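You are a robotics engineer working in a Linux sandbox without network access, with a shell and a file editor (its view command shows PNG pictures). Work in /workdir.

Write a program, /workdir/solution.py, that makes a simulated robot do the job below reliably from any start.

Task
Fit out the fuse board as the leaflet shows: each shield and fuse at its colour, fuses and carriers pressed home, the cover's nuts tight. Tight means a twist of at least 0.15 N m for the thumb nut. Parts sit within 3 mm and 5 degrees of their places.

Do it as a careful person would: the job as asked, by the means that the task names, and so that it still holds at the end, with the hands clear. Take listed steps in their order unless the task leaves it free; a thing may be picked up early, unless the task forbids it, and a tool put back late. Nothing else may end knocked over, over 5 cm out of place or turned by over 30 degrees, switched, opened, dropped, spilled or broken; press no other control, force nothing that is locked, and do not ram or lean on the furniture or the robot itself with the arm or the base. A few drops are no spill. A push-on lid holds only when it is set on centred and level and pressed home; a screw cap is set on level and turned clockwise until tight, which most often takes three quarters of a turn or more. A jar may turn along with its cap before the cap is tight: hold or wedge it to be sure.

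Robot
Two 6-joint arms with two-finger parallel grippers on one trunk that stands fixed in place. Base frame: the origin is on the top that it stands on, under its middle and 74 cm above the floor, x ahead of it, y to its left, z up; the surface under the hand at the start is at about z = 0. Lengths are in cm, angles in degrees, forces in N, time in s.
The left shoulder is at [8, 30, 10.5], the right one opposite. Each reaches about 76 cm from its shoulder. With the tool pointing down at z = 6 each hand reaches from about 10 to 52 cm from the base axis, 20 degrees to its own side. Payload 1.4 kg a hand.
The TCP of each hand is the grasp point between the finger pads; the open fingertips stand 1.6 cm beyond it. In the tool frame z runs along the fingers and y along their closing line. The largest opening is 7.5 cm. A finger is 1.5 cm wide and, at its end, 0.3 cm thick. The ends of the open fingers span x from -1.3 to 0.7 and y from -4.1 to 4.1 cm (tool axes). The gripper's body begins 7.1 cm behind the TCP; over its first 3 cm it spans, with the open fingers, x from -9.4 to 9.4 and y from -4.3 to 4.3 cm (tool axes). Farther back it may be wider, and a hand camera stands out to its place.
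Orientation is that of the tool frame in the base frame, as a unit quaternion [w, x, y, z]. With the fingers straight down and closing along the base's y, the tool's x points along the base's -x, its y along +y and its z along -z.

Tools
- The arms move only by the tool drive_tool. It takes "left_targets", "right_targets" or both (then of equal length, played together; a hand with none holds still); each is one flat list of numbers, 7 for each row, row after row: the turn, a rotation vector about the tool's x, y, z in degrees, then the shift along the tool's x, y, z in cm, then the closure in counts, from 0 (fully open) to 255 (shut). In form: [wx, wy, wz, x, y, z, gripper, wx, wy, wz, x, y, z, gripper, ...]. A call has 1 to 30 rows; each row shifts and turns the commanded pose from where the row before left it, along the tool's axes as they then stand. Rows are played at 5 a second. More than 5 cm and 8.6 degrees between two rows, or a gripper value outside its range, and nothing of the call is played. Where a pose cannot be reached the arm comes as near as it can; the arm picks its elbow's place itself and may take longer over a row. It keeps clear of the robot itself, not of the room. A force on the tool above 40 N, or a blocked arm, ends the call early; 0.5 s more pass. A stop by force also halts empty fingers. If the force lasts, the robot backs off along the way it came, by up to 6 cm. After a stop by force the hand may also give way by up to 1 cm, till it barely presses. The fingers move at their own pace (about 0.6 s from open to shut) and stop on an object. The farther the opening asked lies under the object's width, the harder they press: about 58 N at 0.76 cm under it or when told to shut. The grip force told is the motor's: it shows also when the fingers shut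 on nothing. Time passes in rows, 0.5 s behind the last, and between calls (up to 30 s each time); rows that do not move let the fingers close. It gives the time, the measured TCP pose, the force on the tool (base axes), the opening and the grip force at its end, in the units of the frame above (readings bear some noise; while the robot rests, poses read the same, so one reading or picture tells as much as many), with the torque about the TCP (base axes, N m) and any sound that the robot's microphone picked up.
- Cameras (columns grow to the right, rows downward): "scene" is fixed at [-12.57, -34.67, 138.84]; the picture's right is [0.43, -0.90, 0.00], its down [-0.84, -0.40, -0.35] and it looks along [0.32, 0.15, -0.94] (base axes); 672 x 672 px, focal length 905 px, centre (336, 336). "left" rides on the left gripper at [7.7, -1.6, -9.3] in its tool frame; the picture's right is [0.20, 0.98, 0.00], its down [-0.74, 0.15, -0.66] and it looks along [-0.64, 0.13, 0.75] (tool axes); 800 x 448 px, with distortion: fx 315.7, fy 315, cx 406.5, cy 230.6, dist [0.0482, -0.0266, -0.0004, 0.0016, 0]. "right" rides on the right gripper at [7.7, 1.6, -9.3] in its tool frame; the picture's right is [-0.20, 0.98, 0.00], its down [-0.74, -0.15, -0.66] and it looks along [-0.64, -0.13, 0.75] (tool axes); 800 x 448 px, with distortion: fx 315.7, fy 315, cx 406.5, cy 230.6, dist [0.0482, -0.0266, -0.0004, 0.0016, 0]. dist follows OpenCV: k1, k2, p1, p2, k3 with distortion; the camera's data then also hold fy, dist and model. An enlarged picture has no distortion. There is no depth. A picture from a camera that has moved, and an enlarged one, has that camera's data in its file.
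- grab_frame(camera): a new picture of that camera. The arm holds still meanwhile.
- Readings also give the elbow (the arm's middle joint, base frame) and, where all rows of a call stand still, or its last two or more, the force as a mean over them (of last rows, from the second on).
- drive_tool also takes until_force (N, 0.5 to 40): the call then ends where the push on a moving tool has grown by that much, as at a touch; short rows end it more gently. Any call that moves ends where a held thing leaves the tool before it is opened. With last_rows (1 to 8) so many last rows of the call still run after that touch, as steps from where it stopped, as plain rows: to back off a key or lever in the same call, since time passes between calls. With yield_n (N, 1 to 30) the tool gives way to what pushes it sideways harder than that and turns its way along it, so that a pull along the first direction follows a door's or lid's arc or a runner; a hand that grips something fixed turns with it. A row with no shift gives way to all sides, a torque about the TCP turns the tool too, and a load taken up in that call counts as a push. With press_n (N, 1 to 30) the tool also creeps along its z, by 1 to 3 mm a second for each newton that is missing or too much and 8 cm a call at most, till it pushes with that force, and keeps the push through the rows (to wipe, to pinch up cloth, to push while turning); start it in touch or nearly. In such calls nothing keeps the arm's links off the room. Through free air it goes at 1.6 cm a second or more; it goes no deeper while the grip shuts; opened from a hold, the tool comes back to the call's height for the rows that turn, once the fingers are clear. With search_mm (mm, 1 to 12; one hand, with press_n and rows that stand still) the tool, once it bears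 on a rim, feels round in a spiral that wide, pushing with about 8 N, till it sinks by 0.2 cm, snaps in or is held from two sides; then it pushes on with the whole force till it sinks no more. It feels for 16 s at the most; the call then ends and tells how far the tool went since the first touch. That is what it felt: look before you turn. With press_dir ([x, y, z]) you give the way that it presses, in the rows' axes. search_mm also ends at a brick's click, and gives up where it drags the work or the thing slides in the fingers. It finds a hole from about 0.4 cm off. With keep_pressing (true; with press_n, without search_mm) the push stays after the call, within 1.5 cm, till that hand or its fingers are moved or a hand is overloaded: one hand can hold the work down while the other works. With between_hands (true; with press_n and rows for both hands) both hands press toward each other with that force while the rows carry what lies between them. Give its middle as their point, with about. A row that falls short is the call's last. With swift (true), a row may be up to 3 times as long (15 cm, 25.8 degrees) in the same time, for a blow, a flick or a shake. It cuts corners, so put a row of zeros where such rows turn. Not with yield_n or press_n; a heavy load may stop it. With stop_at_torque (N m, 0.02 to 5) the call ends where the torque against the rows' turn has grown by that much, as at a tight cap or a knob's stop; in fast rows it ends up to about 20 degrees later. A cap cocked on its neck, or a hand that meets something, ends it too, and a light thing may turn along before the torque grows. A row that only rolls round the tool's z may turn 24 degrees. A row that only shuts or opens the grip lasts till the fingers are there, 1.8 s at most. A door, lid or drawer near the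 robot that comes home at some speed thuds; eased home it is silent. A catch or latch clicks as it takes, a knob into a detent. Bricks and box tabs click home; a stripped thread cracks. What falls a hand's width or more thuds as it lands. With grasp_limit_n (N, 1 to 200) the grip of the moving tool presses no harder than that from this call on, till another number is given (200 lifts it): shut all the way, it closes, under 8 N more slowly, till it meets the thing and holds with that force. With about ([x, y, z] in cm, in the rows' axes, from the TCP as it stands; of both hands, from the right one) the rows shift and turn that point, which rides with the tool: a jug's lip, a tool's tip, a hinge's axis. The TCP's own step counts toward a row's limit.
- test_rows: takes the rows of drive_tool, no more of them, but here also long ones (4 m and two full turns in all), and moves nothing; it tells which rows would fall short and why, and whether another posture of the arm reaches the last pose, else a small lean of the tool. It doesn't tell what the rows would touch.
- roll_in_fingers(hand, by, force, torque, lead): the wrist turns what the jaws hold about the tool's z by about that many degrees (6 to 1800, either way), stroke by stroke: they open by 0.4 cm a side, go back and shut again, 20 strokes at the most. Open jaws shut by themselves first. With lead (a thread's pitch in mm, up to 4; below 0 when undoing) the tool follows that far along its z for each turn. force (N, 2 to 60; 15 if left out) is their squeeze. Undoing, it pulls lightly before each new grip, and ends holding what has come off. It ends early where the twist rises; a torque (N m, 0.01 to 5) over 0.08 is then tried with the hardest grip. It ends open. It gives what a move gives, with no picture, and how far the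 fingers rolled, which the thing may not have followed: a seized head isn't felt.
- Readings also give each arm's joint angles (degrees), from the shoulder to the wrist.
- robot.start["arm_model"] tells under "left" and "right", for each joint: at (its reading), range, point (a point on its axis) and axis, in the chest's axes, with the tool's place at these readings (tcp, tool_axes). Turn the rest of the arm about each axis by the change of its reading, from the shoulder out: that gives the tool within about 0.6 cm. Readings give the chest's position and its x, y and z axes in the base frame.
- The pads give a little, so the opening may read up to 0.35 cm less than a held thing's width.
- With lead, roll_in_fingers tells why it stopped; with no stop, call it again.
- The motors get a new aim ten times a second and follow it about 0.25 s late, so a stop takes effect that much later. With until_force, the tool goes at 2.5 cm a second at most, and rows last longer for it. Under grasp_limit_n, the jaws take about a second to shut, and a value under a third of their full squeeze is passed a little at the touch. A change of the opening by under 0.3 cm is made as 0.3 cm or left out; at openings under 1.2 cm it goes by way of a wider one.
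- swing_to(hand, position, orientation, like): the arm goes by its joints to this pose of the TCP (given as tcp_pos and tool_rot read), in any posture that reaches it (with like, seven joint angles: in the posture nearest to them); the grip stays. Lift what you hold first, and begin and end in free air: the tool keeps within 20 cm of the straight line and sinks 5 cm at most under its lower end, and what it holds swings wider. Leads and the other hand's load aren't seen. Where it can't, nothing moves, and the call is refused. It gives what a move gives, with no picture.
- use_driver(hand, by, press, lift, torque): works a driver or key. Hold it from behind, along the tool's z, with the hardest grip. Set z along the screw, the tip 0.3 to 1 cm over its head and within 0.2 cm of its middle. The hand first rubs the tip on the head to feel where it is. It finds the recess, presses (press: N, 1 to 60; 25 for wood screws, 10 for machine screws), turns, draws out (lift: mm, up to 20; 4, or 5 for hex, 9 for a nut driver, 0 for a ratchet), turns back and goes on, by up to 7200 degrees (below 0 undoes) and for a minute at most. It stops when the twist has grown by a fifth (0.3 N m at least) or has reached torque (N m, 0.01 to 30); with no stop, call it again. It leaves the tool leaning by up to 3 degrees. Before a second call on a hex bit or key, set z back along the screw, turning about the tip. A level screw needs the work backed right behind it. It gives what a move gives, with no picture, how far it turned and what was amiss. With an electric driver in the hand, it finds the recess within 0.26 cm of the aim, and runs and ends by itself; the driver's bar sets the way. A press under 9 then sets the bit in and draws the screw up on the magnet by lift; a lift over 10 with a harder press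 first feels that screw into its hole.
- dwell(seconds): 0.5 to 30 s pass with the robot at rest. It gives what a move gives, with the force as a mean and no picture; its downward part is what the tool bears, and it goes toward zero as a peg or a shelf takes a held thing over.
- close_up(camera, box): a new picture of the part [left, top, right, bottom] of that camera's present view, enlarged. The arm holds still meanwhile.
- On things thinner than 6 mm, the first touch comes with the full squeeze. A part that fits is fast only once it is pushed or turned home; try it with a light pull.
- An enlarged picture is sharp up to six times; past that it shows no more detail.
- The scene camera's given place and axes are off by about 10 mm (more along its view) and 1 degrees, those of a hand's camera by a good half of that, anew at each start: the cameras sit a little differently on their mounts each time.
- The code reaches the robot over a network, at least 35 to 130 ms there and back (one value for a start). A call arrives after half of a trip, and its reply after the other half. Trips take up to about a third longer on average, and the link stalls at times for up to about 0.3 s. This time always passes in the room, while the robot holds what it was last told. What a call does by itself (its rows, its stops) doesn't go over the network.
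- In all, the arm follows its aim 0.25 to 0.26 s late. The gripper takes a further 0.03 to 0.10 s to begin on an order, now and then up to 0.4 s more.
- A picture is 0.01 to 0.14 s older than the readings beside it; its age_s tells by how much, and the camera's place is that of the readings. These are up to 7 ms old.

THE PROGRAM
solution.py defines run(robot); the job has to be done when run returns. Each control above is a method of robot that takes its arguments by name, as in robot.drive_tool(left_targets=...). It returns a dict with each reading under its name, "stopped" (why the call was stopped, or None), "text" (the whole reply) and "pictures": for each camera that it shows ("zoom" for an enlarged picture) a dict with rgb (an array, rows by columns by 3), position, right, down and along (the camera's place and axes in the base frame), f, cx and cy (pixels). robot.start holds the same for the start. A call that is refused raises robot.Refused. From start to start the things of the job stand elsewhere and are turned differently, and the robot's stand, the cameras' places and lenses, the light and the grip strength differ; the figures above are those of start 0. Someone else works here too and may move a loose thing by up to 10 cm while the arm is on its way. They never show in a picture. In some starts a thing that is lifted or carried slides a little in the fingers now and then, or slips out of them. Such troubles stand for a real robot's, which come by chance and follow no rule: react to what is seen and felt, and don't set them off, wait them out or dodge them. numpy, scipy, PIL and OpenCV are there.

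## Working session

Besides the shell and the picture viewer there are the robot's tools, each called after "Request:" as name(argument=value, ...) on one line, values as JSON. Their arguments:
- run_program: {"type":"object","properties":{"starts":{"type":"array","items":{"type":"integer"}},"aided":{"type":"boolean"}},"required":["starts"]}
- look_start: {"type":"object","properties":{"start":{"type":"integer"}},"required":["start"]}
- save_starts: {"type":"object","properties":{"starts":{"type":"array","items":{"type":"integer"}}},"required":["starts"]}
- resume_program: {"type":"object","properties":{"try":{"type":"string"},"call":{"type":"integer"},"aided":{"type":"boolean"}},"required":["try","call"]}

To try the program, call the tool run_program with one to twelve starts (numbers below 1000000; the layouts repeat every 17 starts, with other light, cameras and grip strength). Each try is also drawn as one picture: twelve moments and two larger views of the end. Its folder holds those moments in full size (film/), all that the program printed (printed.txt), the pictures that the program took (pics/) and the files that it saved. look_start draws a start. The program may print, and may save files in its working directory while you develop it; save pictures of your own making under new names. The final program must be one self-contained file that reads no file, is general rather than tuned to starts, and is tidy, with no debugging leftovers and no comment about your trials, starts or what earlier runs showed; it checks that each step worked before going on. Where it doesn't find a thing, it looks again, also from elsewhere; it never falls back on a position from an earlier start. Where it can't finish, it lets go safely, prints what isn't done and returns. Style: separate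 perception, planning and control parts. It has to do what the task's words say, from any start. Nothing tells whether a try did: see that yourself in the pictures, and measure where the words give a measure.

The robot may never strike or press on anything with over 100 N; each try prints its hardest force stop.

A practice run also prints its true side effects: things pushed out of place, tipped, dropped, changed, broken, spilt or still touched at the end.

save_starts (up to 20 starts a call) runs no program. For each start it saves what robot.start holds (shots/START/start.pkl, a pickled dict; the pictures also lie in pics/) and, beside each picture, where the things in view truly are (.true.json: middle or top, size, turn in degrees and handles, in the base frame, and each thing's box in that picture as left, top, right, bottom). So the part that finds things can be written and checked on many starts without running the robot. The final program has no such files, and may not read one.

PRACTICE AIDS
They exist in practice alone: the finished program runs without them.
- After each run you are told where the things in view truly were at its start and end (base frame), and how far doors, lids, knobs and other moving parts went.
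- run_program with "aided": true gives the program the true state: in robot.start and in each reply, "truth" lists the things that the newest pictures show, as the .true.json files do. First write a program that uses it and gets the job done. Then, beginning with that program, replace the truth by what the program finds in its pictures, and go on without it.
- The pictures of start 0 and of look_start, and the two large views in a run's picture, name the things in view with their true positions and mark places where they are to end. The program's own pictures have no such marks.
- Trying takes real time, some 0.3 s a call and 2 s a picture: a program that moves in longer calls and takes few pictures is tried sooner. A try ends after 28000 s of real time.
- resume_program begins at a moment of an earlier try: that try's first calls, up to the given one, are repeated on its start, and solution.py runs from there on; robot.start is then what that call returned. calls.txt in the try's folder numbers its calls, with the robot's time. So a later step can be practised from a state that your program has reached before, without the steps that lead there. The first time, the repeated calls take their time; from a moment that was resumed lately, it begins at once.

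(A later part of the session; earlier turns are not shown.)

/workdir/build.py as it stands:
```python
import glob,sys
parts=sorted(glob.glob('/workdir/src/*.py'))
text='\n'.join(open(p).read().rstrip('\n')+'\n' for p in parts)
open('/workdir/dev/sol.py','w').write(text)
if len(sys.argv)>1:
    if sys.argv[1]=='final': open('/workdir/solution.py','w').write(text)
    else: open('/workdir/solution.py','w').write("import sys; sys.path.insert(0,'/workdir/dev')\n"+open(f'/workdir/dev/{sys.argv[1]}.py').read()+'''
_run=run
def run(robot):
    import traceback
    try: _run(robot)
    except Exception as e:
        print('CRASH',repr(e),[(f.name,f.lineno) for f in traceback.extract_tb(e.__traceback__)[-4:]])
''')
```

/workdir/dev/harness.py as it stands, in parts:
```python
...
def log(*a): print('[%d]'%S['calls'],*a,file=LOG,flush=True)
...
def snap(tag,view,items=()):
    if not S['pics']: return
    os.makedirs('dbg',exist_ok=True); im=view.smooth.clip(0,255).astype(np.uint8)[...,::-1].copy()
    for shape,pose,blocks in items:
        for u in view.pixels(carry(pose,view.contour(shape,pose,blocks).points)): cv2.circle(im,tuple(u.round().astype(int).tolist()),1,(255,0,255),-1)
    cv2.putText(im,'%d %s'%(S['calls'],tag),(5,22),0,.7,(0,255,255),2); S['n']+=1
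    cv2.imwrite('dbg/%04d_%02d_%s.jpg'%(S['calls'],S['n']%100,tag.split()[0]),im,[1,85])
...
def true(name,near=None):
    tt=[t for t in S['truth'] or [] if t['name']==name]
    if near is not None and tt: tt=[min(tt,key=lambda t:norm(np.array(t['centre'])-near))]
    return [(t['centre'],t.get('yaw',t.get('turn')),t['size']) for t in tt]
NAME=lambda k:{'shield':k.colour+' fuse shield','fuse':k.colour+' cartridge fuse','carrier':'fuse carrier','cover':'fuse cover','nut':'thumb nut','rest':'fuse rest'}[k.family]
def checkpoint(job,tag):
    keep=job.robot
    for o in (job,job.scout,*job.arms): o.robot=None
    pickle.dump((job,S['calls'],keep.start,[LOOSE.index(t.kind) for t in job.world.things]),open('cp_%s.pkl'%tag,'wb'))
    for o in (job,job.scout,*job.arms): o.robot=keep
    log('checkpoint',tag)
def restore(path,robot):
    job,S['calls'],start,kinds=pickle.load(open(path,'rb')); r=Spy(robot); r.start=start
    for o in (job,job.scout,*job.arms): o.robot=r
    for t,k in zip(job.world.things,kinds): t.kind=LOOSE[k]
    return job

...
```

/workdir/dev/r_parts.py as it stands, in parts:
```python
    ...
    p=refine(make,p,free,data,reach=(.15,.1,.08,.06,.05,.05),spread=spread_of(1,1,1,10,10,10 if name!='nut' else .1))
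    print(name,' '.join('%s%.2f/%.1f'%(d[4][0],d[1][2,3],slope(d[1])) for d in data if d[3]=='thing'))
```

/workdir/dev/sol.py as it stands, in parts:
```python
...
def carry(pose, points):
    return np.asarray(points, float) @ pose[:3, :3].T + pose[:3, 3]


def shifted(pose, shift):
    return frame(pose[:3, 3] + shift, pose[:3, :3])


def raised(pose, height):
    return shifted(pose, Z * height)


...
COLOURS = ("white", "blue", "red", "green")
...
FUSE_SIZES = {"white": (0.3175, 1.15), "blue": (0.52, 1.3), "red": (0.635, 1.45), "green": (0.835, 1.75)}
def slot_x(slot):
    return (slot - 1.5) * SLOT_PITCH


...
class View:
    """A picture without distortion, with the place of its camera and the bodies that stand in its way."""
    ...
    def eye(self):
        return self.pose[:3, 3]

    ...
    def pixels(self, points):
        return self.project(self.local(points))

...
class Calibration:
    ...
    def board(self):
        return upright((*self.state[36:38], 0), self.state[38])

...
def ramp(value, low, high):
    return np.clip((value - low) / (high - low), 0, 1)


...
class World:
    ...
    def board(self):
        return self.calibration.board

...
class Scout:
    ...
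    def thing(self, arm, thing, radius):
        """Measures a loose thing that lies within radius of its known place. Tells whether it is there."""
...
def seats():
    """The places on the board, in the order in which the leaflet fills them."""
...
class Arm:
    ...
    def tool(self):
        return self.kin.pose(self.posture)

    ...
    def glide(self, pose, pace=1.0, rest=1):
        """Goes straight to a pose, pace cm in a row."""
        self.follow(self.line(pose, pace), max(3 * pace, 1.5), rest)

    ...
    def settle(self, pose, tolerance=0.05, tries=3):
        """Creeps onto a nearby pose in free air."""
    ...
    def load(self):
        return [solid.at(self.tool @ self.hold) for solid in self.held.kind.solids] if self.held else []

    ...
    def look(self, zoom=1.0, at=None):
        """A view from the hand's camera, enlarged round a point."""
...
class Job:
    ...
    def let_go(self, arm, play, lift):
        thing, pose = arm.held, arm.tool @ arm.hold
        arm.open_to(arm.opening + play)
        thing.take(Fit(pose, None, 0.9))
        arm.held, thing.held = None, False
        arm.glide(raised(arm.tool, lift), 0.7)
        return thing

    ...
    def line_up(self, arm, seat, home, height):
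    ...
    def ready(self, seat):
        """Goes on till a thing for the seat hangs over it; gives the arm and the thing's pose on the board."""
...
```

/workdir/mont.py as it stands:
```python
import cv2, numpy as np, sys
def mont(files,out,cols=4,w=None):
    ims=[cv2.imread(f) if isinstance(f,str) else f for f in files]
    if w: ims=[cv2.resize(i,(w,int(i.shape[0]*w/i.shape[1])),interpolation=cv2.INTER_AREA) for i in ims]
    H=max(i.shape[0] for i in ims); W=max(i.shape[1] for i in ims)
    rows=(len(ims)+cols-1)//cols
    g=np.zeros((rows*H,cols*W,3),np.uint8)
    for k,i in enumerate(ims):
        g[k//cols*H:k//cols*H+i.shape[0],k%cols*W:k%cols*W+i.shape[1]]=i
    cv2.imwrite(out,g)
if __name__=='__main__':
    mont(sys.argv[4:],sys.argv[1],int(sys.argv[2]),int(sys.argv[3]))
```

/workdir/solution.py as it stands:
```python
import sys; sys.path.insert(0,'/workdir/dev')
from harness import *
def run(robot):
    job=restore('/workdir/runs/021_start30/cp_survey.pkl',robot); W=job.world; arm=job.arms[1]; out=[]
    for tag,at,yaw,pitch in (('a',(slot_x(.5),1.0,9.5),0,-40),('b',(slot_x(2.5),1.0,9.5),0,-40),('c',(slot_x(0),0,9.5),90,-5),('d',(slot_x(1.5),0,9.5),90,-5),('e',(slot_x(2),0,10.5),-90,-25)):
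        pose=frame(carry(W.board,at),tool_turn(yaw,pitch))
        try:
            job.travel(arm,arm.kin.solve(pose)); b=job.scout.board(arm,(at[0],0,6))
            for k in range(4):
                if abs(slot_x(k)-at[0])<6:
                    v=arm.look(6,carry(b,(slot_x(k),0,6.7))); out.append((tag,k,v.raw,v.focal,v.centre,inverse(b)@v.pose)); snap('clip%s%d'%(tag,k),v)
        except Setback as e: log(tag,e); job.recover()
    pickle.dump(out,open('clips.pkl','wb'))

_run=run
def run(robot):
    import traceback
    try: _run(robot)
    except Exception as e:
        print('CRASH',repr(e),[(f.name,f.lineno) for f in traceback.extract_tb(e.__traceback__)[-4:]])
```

```bash
cd /workdir; ls runs/022_start30/dbg | grep clip; grep '!!\|\] [a-e] ' runs/022_start30/log.txt; python3 mont.py v/a.png 3 660 $(ls runs/022_start30/dbg/*clip* | head -12)
```

```text
0062_03_clipa0.jpg
0063_04_clipa1.jpg
0064_05_clipa2.jpg
0068_08_clipb1.jpg
0069_09_clipb2.jpg
0070_10_clipb3.jpg
0074_13_clipc0.jpg
0075_14_clipc1.jpg
0079_17_clipd0.jpg
0080_18_clipd1.jpg
0081_19_clipd2.jpg
0082_20_clipd3.jpg
0086_23_clipe1.jpg
0087_24_clipe2.jpg
0088_25_clipe3.jpg
```

View /workdir/v/a.png

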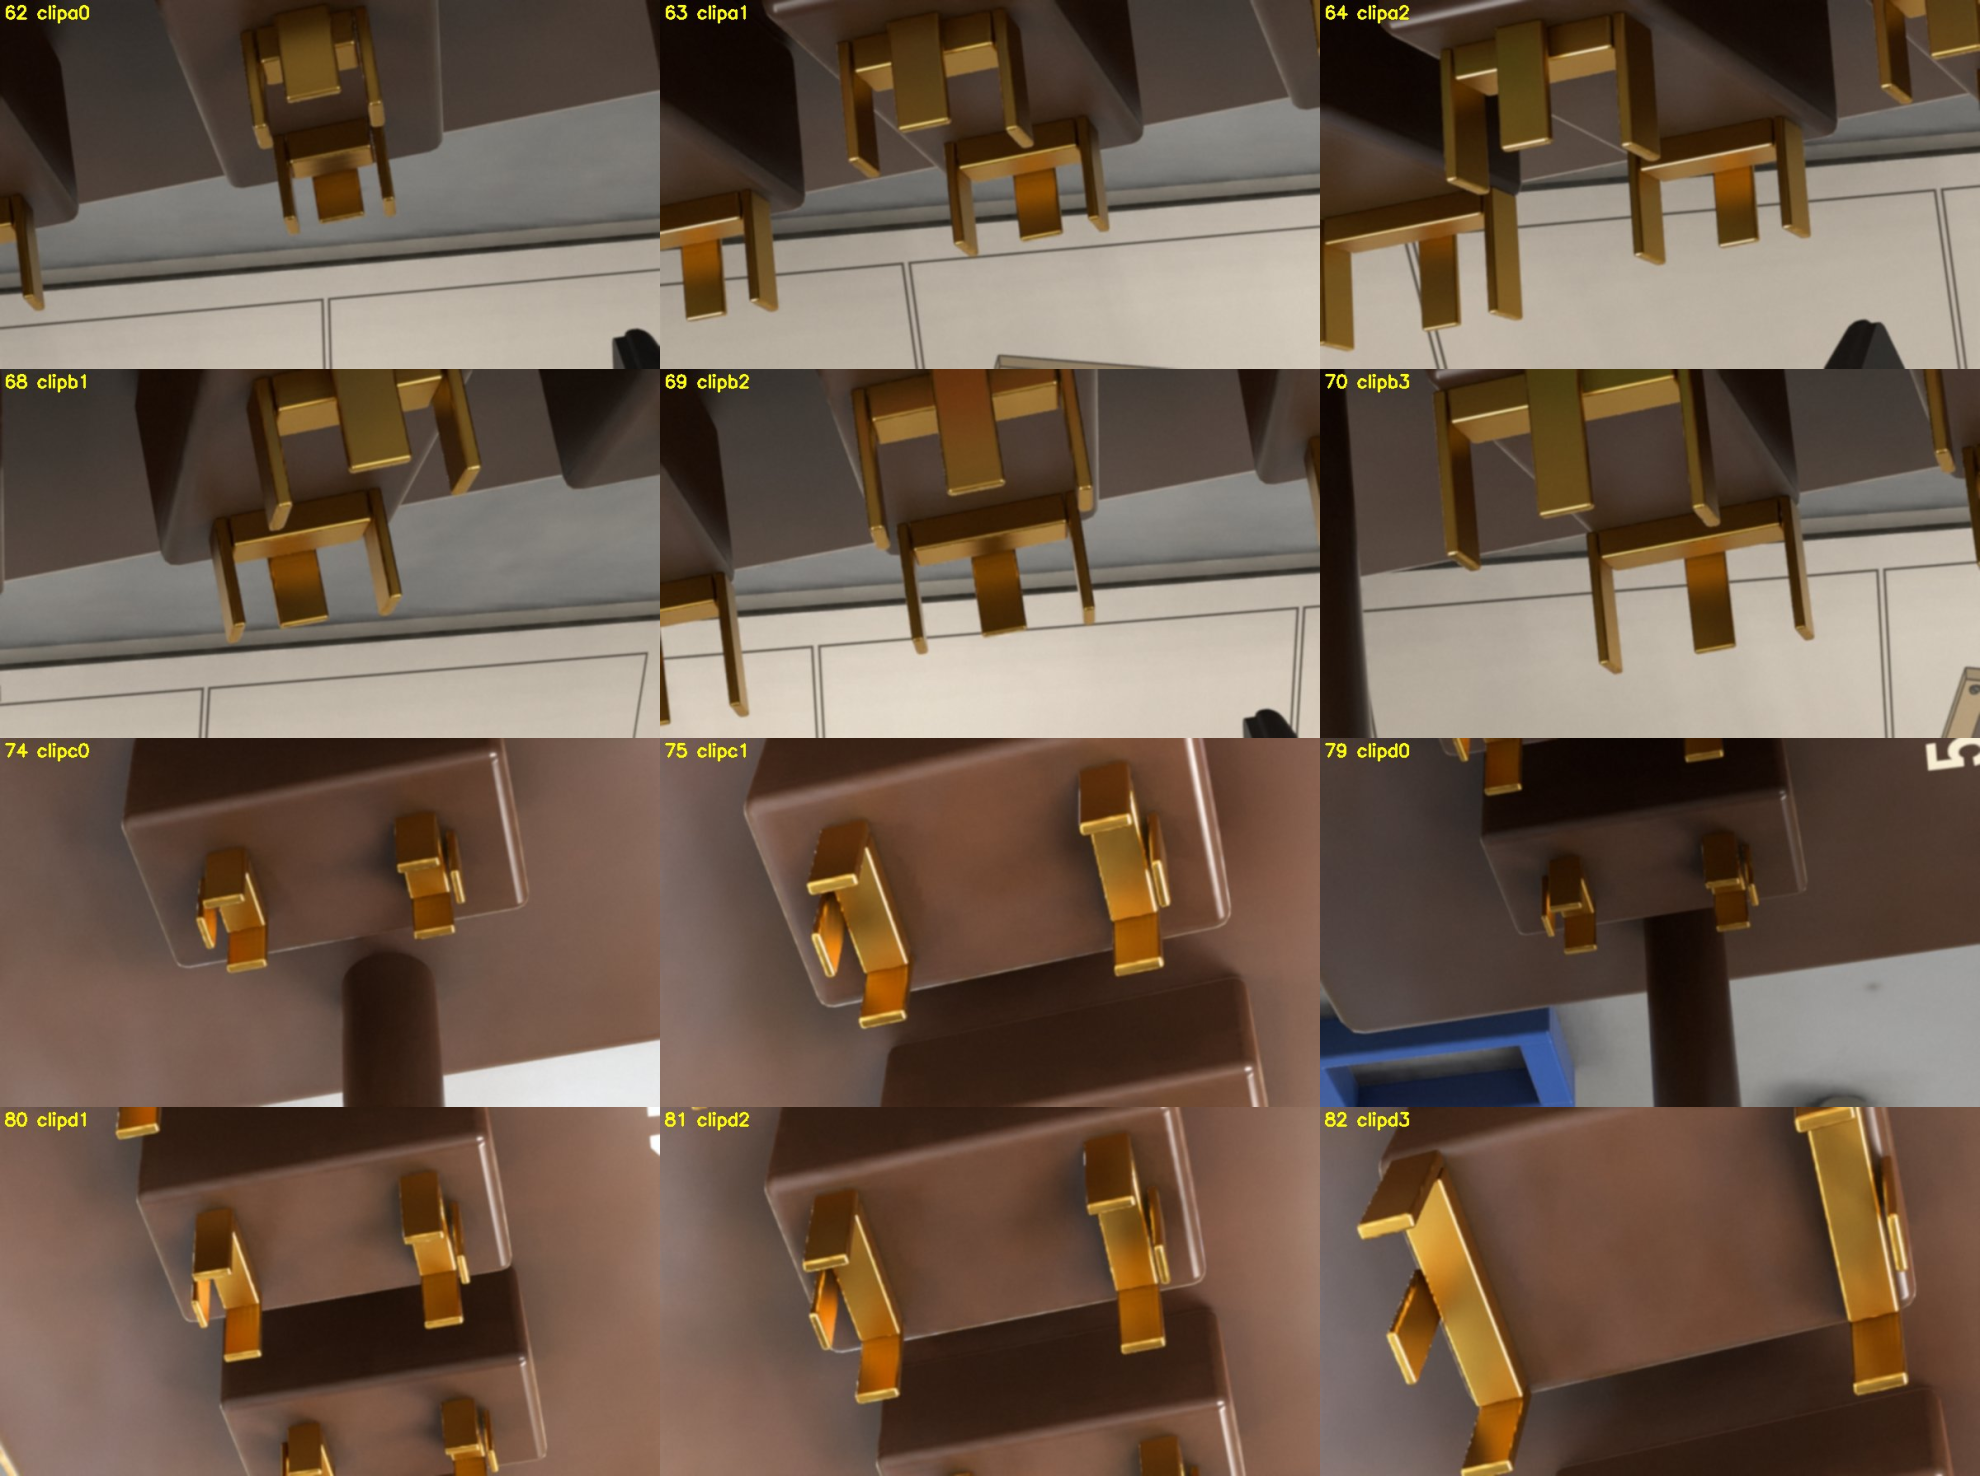

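```bash
cd /workdir && cat > dev/clipfit.py <<'E'
import sys,pickle; sys.path.insert(0,'/workdir/dev')
from sol import *
from scipy.optimize import minimize
np.set_printoptions(precision=3,suppress=True,linewidth=200)
D=pickle.load(open('/workdir/runs/022_start30/clips.pkl','rb'))
def solids(k,p):
    xi,th,top,y0,y1,floor,ty,tlean,ttop,tw,tth=p; x=slot_x(k); out=[]
    for s in(-1,1):
        for e in(-1,1):
            out.append(np.array([(x+e*a,s*b,c) for a in(xi,xi+th) for b in(y0,y1) for c in(5.9,top)]))
        out.append(np.array([(x+a,s*b,c) for a in(-xi,xi) for b in(y0,y1) for c in(5.9,floor)]))
        out.append(np.array([(x+a,s*(ty+b+tlean*(c-5.9)),c) for a in(-tw,tw) for b in(0,tth) for c in(5.9,ttop)]))
    return out
def mask(v,k,p,d):
    m=np.zeros((448*2,800*2),np.uint8)
    for c in solids(k,p):
        u=(v.pixels(c)+d+.25)*2; cv2.fillConvexPoly(m,cv2.convexHull((u*16).round().astype(np.int32)),255,cv2.LINE_AA,4)
    return cv2.resize(m,(800,448),interpolation=cv2.INTER_AREA)/255.
ims=[]
for k in range(4):
    r,l=FUSE_SIZES[COLOURS[k]]; V=[]
    for tag,kk,raw,f,c,pose in D:
        if kk==k:
            v=View(raw,f,c+.5,pose); s=v.smooth; b=ramp((s[...,1]+4)/(s[...,2]+4),1.35,1.7); V.append((v,b,raw))
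    p=np.array([r,.06,6.15+1.6*r,l-.42,l-.06,6.1,l+.02,.1,6.15+1.6*r,.16,.05]); ds=np.zeros((len(V),2))
    def cost1(i,p,d,sg): 
        m=mask(V[i][0],k,p,d); return (cv2.GaussianBlur((m-V[i][1]).astype(np.float32),(0,0),sg)**2).sum()
    for sg in(6,3,1.5,1.5):
        for i in range(len(V)): ds[i]=minimize(lambda d:cost1(i,p,d,sg),ds[i],method='Nelder-Mead',options=dict(initial_simplex=ds[i]+np.array([[0,0],[5,0],[0,5]]),maxfev=40)).x
        for lap in range(2):
            for j in range(len(p)):
                h=.012*sg; e=np.eye(len(p))[j]*h; c=[sum(cost1(i,p+e*t,ds[i],sg) for i in range(len(V))) for t in(-1,0,1)]
                cur=c[0]+c[2]-2*c[1]; p=p+e*(np.clip((c[0]-c[2])/2/cur,-1.5,1.5) if cur>0 else np.sign(c[0]-c[2]))
    print(COLOURS[k],r,l,'xi,th,top,y0,y1,floor,ty,tlean,ttop,tw,tth',p,'shift px',ds.round(0).tolist())
    for i in (0,-1):
        im=V[i][2][...,::-1].copy(); cs,_=cv2.findContours((mask(V[i][0],k,p,ds[i])>.5).astype(np.uint8),cv2.RETR_LIST,cv2.CHAIN_APPROX_NONE); cv2.drawContours(im,cs,-1,(255,0,255),1); ims.append(im[::-1,::-1][:,100:700])
cv2.imwrite('/workdir/v/a.png',np.vstack([np.hstack(ims[0::2]),np.hstack(ims[1::2])])[:,:])
E
time python3 dev/clipfit.py
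```

```text
white 0.3175 1.15 xi,th,top,y0,y1,floor,ty,tlean,ttop,tw,tth [0.389 0.074 6.736 0.745 1.153 6.252 1.185 0.033 6.639 0.193 0.094] shift px [[-1.0, -16.0], [1.0, -9.0], [-1.0, -7.0]]
blue 0.52 1.3 xi,th,top,y0,y1,floor,ty,tlean,ttop,tw,tth [ 0.637 -0.042  6.985  0.876  1.323  6.248  1.341  0.043  6.848  0.189  0.078] shift px [[-2.0, -18.0], [-5.0, -17.0], [3.0, -10.0], [1.0, -6.0], [6.0, -11.0]]
red 0.635 1.45 xi,th,top,y0,y1,floor,ty,tlean,ttop,tw,tth [ 0.769 -0.059  7.064  1.027  1.474  6.229  1.49   0.038  6.95   0.192  0.087] shift px [[-1.0, -15.0], [-4.0, -15.0], [2.0, -8.0], [4.0, -10.0]]
green 0.835 1.75 xi,th,top,y0,y1,floor,ty,tlean,ttop,tw,tth [0.907 0.035 7.334 1.333 1.748 6.212 1.762 0.045 7.108 0.182 0.092] shift px [[-3.0, -13.0], [-1.0, -10.0], [-1.0, -19.0]]
real	0m11.900s
user	0m12.420s
sys	0m0.836s
```

View /workdir/v/a.png

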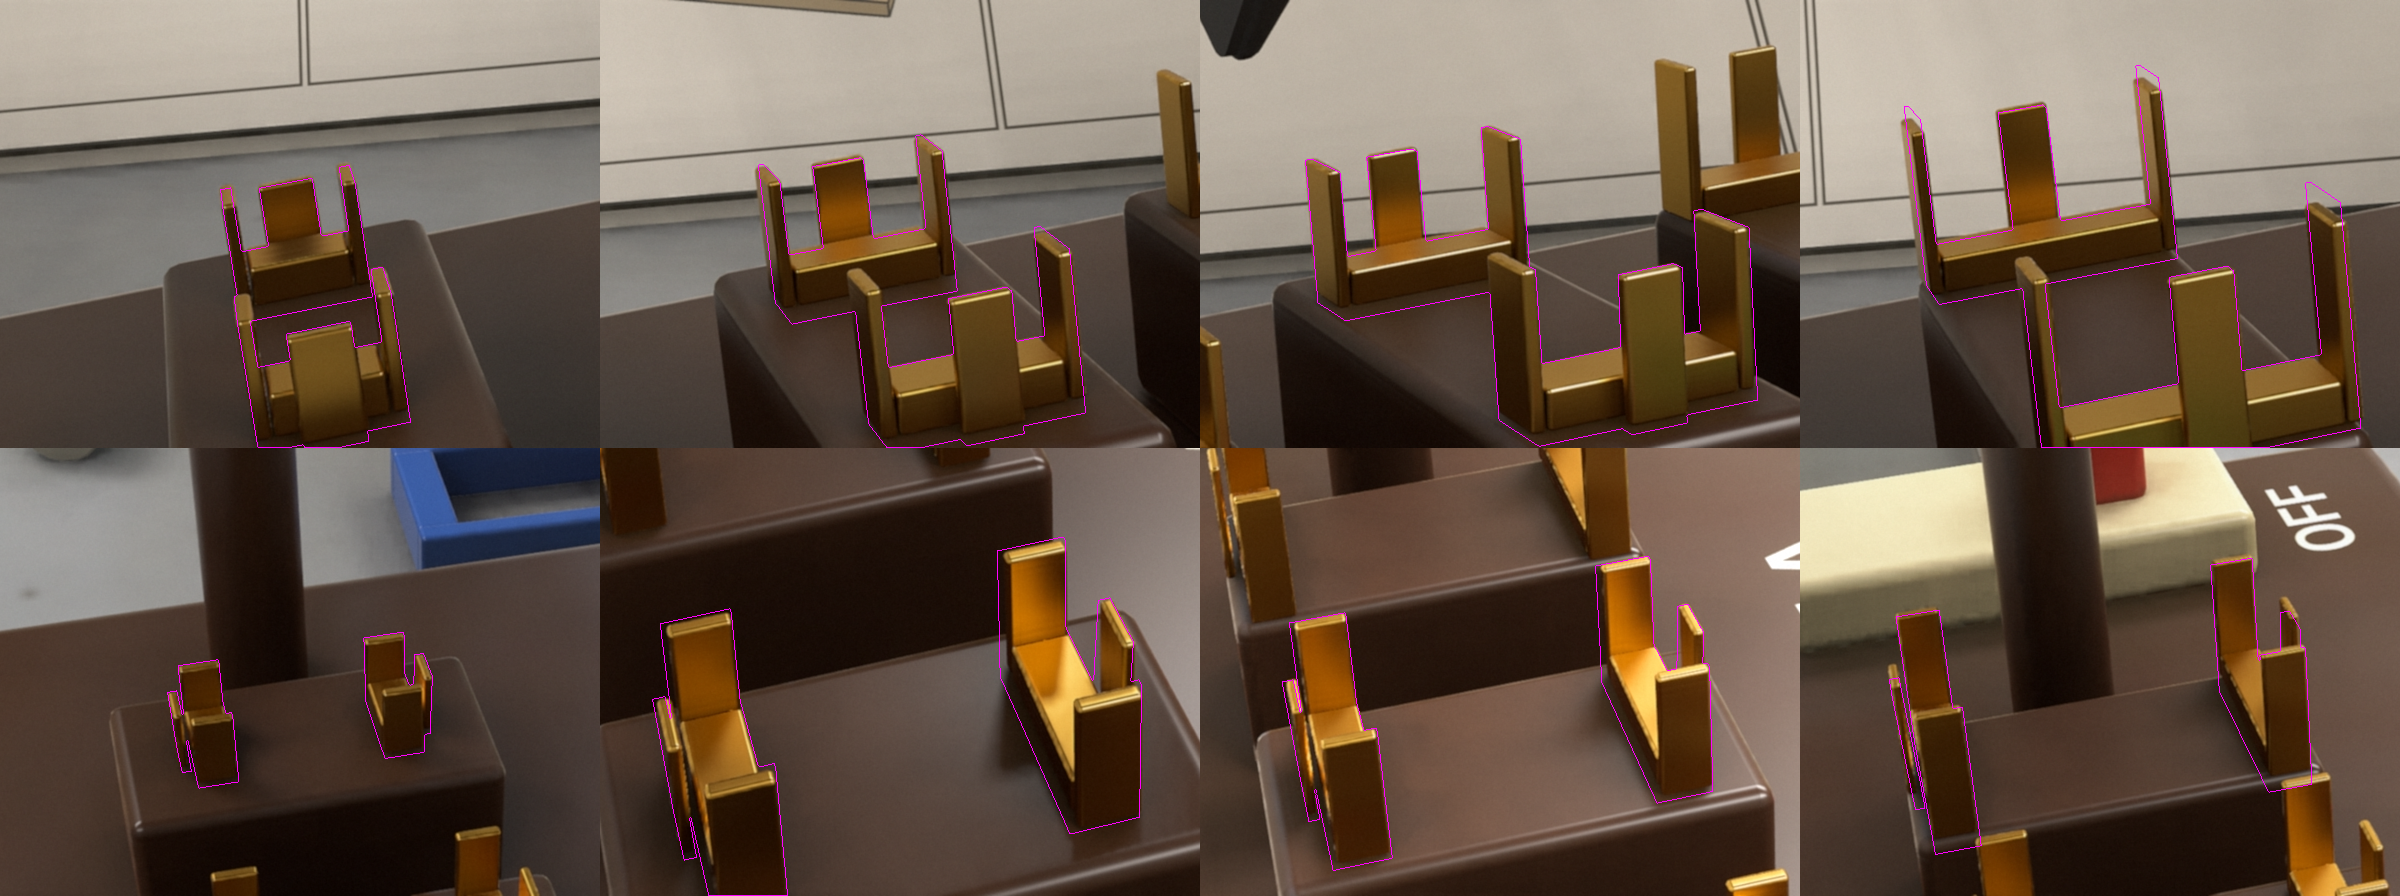

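```bash
cd /workdir && cat > dev/e_6.py <<'E'
from harness import *
def run(robot):
    job=restore('/workdir/runs/021_start30/cp_redshield.pkl',robot); W=job.world
    for seat in seats()[4:7]:
        log('==',seat.name); r=seat.kind.half[0]; nm=NAME(seat.kind)
        arm,home=job.ready(seat); thing=arm.held; pose=job.line_up(arm,seat,home,seat.entry); spot=carry(W.board,home[:3,3]); bx=W.board[:3,0]
        checkpoint(job,seat.name.replace(' ',''))
        res=[]
        for off in (-.3,-.15,0,.15,.3,.45):
            p=shifted(pose,bx*off); top=1.35
            arm.glide(raised(p,top+.4)); arm.settle(raised(p,top+.4)); arm.glide(raised(p,top)); f0=arm.force[2]; tr=[]
            for level in np.arange(top-.1,0,-.1):
                arm.glide(raised(p,level),.4,2); z=arm.tool[2,3]-p[2,3]; tr.append('%.2f/%.1f'%(z,arm.force[2]-f0))
                if z-level>.17: break
            snap('touch',arm.look(4,spot)); d=(arm.tool[:3,3]-pose[:3,3])@W.board[:3,:3]
            log('>> off',off,'at',d,' '.join(tr[-5:]),true(nm)[0][:2]); res.append((z,off))
            arm.glide(raised(arm.tool,.8))
        z,off=min(res); p=shifted(pose,bx*off); arm.settle(raised(p,z+.7)); arm.glide(raised(p,z+.2)); snap('hover',arm.look(4,spot)); log('>> hover',true(nm))
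        job.let_go(arm,.5,1.3+r); thing.home=home; snap('laid',arm.look(4,spot)); log('>> laid',true(nm)); W.filled[seat.name]=thing
E
python3 build.py e_6
```

```text
(no output)
```

Request:
resume_program(try="021_start30", call=179, aided=true)

```text
start 30: the program ran to its end; ended at 742 s after 472 calls; force stops 0; side effects: none; picture: runs/023_start30/film.png
truly, at the start (base frame, cm): white fuse shield middle [34.3, -2.3, 0.5], turned 114.0 degrees; blue fuse shield middle [38.8, -13.6, 0.5], turned -92.0 degrees; red fuse shield middle [44.2, 5.6, 0.5], turned -83.0 degrees; green fuse shield middle [43.0, -3.3, 0.5], turned 97.0 degrees; fuse cover middle [34.9, -62.8, 2.6], turned -91.0 degrees; white cartridge fuse middle [41.7, -8.2, 0.3], turned 40.0 degrees; blue cartridge fuse middle [11.5, -7.9, 0.5], turned 126.0 degrees; red cartridge fuse middle [21.2, 8.4, 0.6], turned 73.0 degrees; green cartridge fuse middle [31.4, -8.0, 0.8], turned -23.0 degrees; fuse carrier middle [12.4, -43.4, 1.6], turned -162.0 degrees; fuse carrier middle [17.8, -54.8, 1.6], turned -13.0 degrees; fuse carrier middle [24.3, -58.7, 1.6], turned -12.0 degrees; fuse carrier middle [26.5, -73.0, 1.6], turned 113.0 degrees; thumb nut middle [33.1, 22.3, 0.7], turned 140.0 degrees; thumb nut middle [18.4, 13.0, 0.7], turned 28.0 degrees; fuse board leaflet middle [58.6, -38.3, 13.3], turned -107.0 degrees
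truly, at the end (base frame, cm): white fuse shield middle [32.5, -24.9, 4.7], turned -91.0 degrees; blue fuse shield middle [32.4, -28.3, 4.7], turned 90.0 degrees; red fuse shield middle [32.5, -31.6, 4.7], turned -90.0 degrees; green fuse shield middle [43.0, -3.3, 0.5], turned 97.0 degrees; fuse cover middle [34.9, -62.8, 2.6], turned -91.0 degrees; white cartridge fuse middle [32.4, -24.8, 7.0], turned -96.0 degrees; blue cartridge fuse middle [32.5, -28.3, 7.3], turned 90.0 degrees; red cartridge fuse middle [32.5, -31.7, 7.5], turned -90.0 degrees; green cartridge fuse middle [31.4, -8.0, 0.8], turned -23.0 degrees; fuse carrier middle [12.4, -43.4, 1.6], turned -162.0 degrees; fuse carrier middle [18.5, -54.3, 1.6], turned -7.0 degrees; fuse carrier middle [24.3, -58.7, 1.6], turned -12.0 degrees; fuse carrier middle [26.5, -73.0, 1.6], turned 113.0 degrees; thumb nut middle [33.1, 22.3, 0.7], turned 140.0 degrees; thumb nut middle [18.4, 13.0, 0.7], turned 28.0 degrees; fuse board leaflet middle [58.6, -38.3, 13.3], turned -107.0 degrees
```

```bash
cd /workdir; grep '>>\|==\|\.\.\|!!\|checkp\|held' runs/023_start30/log.txt | cut -c1-190
```

```text
[179] == white fuse
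[195]    held r 0.95 [41.85 -7.5   1.93] slope 0.2 yaw 40.5 grip [-0.05  0.02  1.54 -0.06 -0.33 -0.73] w 2.18
[201]    held r 0.89 [ 32.27 -24.11   8.57] slope 9.2 yaw -82.2 grip [-0.12  0.2   1.52  8.63 -4.1   5.99] w 2.18
[207]    held r 0.92 [ 32.35 -23.98   8.24] slope 3.9 yaw -88.6 grip [-0.12  0.22  1.52  9.06 -3.94  6.65] w 2.18
[207] checkpoint whitefuse
[222] >> off -0.3 at [-0.29 -0.07  0.65] 0.98/-0.9 0.88/0.0 0.72/-0.5 0.65/0.8 0.65/3.1 ([32.4, -24.6, 7.1], -97.0)
[236] >> off -0.15 at [-0.13 -0.04  0.64] 0.94/0.5 0.75/0.7 0.66/0.8 0.65/2.9 0.64/3.7 ([32.4, -24.7, 7.1], -97.0)
[251] >> off 0 at [-0.05 -0.    0.63] 0.76/-0.1 0.71/-1.0 0.67/0.4 0.64/2.9 0.63/3.1 ([32.5, -24.8, 7.1], -96.0)
[265] >> off 0.15 at [ 0.11 -0.07  0.65] 0.76/-0.9 0.74/-1.5 0.69/-1.2 0.67/1.2 0.65/2.4 ([32.4, -25.0, 7.1], -96.0)
[280] >> off 0.3 at [ 0.3  -0.    0.74] 1.03/-0.9 0.96/-0.5 0.80/-0.6 0.74/0.3 0.74/0.9 ([32.5, -25.1, 7.2], -96.0)
[295] >> off 0.45 at [ 0.44 -0.03  0.74] 0.77/0.7 0.79/-0.2 0.81/0.7 0.75/3.1 0.74/3.7 ([32.4, -25.3, 7.2], -96.0)
[301] >> hover [([32.4, -24.9, 7.2], -97.0, [0.6, 2.3, 0.6])]
[304] >> laid [([32.4, -24.8, 7.0], -96.0, [0.6, 2.3, 0.6])]
[304] == blue fuse
[320]    held r 0.76 [11.41 -7.07  2.88] slope 0.3 yaw 126.4 grip [ -0.05   0.96   1.62  27.13  27.45 -87.21] w 0.90
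[330]    held r 0.85 [ 15.86 -56.68   6.84] slope 1.5 yaw 80.3 grip [ -0.05   0.97   1.6   27.98  28.33 -86.91] w 0.90
[352] !! the blue fuse has gone
[370]    held r 0.94 [ 15.86 -56.66   2.21] slope 2.9 yaw 82.9 grip [ -0.21  -0.04   1.56  -5.13  -0.06 177.1 ] w 2.52
[378]    held r 0.95 [ 32.64 -27.66   8.72] slope 1.3 yaw -88.5 grip [ -0.06  -0.04   1.58   2.71   1.   177.96] w 2.52
[384]    held r 0.95 [ 32.56 -27.55   8.35] slope 6.3 yaw -89.4 grip [  0.07  -0.05   1.58   9.96   1.17 177.55] w 2.52
[384] checkpoint bluefuse
[401] >> off -0.3 at [-0.18  0.03  0.42] 0.61/0.4 0.50/0.2 0.47/0.6 0.43/1.3 0.42/1.0 ([32.5, -28.3, 7.2], 94.0)
[419] >> off -0.15 at [-0.16  0.03  0.42] 0.60/1.2 0.53/0.3 0.52/0.8 0.47/1.8 0.42/3.0 ([32.5, -28.3, 7.2], 94.0)
[437] >> off 0 at [-0.15  0.02  0.42] 0.67/0.1 0.53/0.6 0.44/0.8 0.44/0.3 0.42/2.7 ([32.5, -28.3, 7.2], 94.0)
[455] >> off 0.15 at [-0.1  -0.02  0.4 ] 0.58/0.6 0.53/1.1 0.45/2.1 0.41/3.1 0.40/2.9 ([32.4, -28.3, 7.2], 92.0)
[472] >> off 0.3 at [ 0.25 -0.01  0.58] 0.68/0.5 0.64/-0.9 0.59/0.3 0.58/3.2 0.58/3.8 ([32.5, -28.7, 7.4], 93.0)
[488] >> off 0.45 at [0.5  0.05 0.64] 0.90/-0.6 0.76/-0.4 0.76/-0.2 0.67/2.5 0.64/0.6 ([32.5, -28.9, 7.4], 93.0)
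[494] >> hover [([32.5, -28.7, 7.5], 93.0, [1.0, 2.6, 1.0])]
[497] >> laid [([32.5, -28.3, 7.3], 90.0, [1.0, 2.6, 1.0])]
[497] == red fuse
[517]    held r 0.95 [20.81  9.2   2.66] slope 4.2 yaw 75.8 grip [ -0.47   0.04   1.58   0.02 -15.73  -2.69] w 2.83
[524]    held r 0.89 [ 32.5  -31.02   9.31] slope 15.7 yaw -89.5 grip [ -0.45   0.04   1.58  -0.22 -15.85  -3.16] w 2.83
[530]    held r 0.89 [ 32.65 -30.79   8.73] slope 19.4 yaw -88.3 grip [ -0.55   0.05   1.54   0.19 -19.5   -2.8 ] w 2.83
[536]    held r 0.90 [ 32.56 -30.79   8.86] slope 16.4 yaw -88.6 grip [ -0.5    0.05   1.57  -0.   -16.72  -2.41] w 2.83
[536] checkpoint redfuse
[551] >> off -0.3 at [-0.28  0.07  0.62] 0.80/-1.4 0.78/-1.2 0.69/-0.6 0.62/-1.0 0.62/2.6 ([32.6, -31.1, 7.6], -90.0)
[568] >> off -0.15 at [-0.07  0.01  0.55] 0.75/-0.3 0.64/0.2 0.57/1.4 0.56/2.2 0.55/3.1 ([32.5, -31.3, 7.6], -90.0)
[587] >> off 0 at [0.22 0.02 0.37] 0.49/-0.4 0.51/0.7 0.38/3.7 0.38/4.2 0.37/5.2 ([32.6, -31.7, 7.4], -90.0)
[605] >> off 0.15 at [0.25 0.01 0.42] 0.67/-0.8 0.58/-0.5 0.49/-0.5 0.42/-0.4 0.42/2.6 ([32.6, -31.7, 7.4], -89.0)
[624] >> off 0.3 at [ 0.29 -0.06  0.4 ] 0.63/0.2 0.42/0.4 0.42/2.5 0.41/3.0 0.40/3.6 ([32.5, -31.7, 7.4], -89.0)
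[643] >> off 0.45 at [ 0.33 -0.01  0.41] 0.53/-1.0 0.51/0.4 0.42/0.1 0.41/1.3 0.41/3.0 ([32.6, -31.7, 7.4], -89.0)
[648] >> hover [([32.5, -31.4, 7.7], -89.0, [1.3, 2.9, 1.2])]
[651] >> laid [([32.5, -31.7, 7.5], -90.0, [1.3, 2.9, 1.2])]
```

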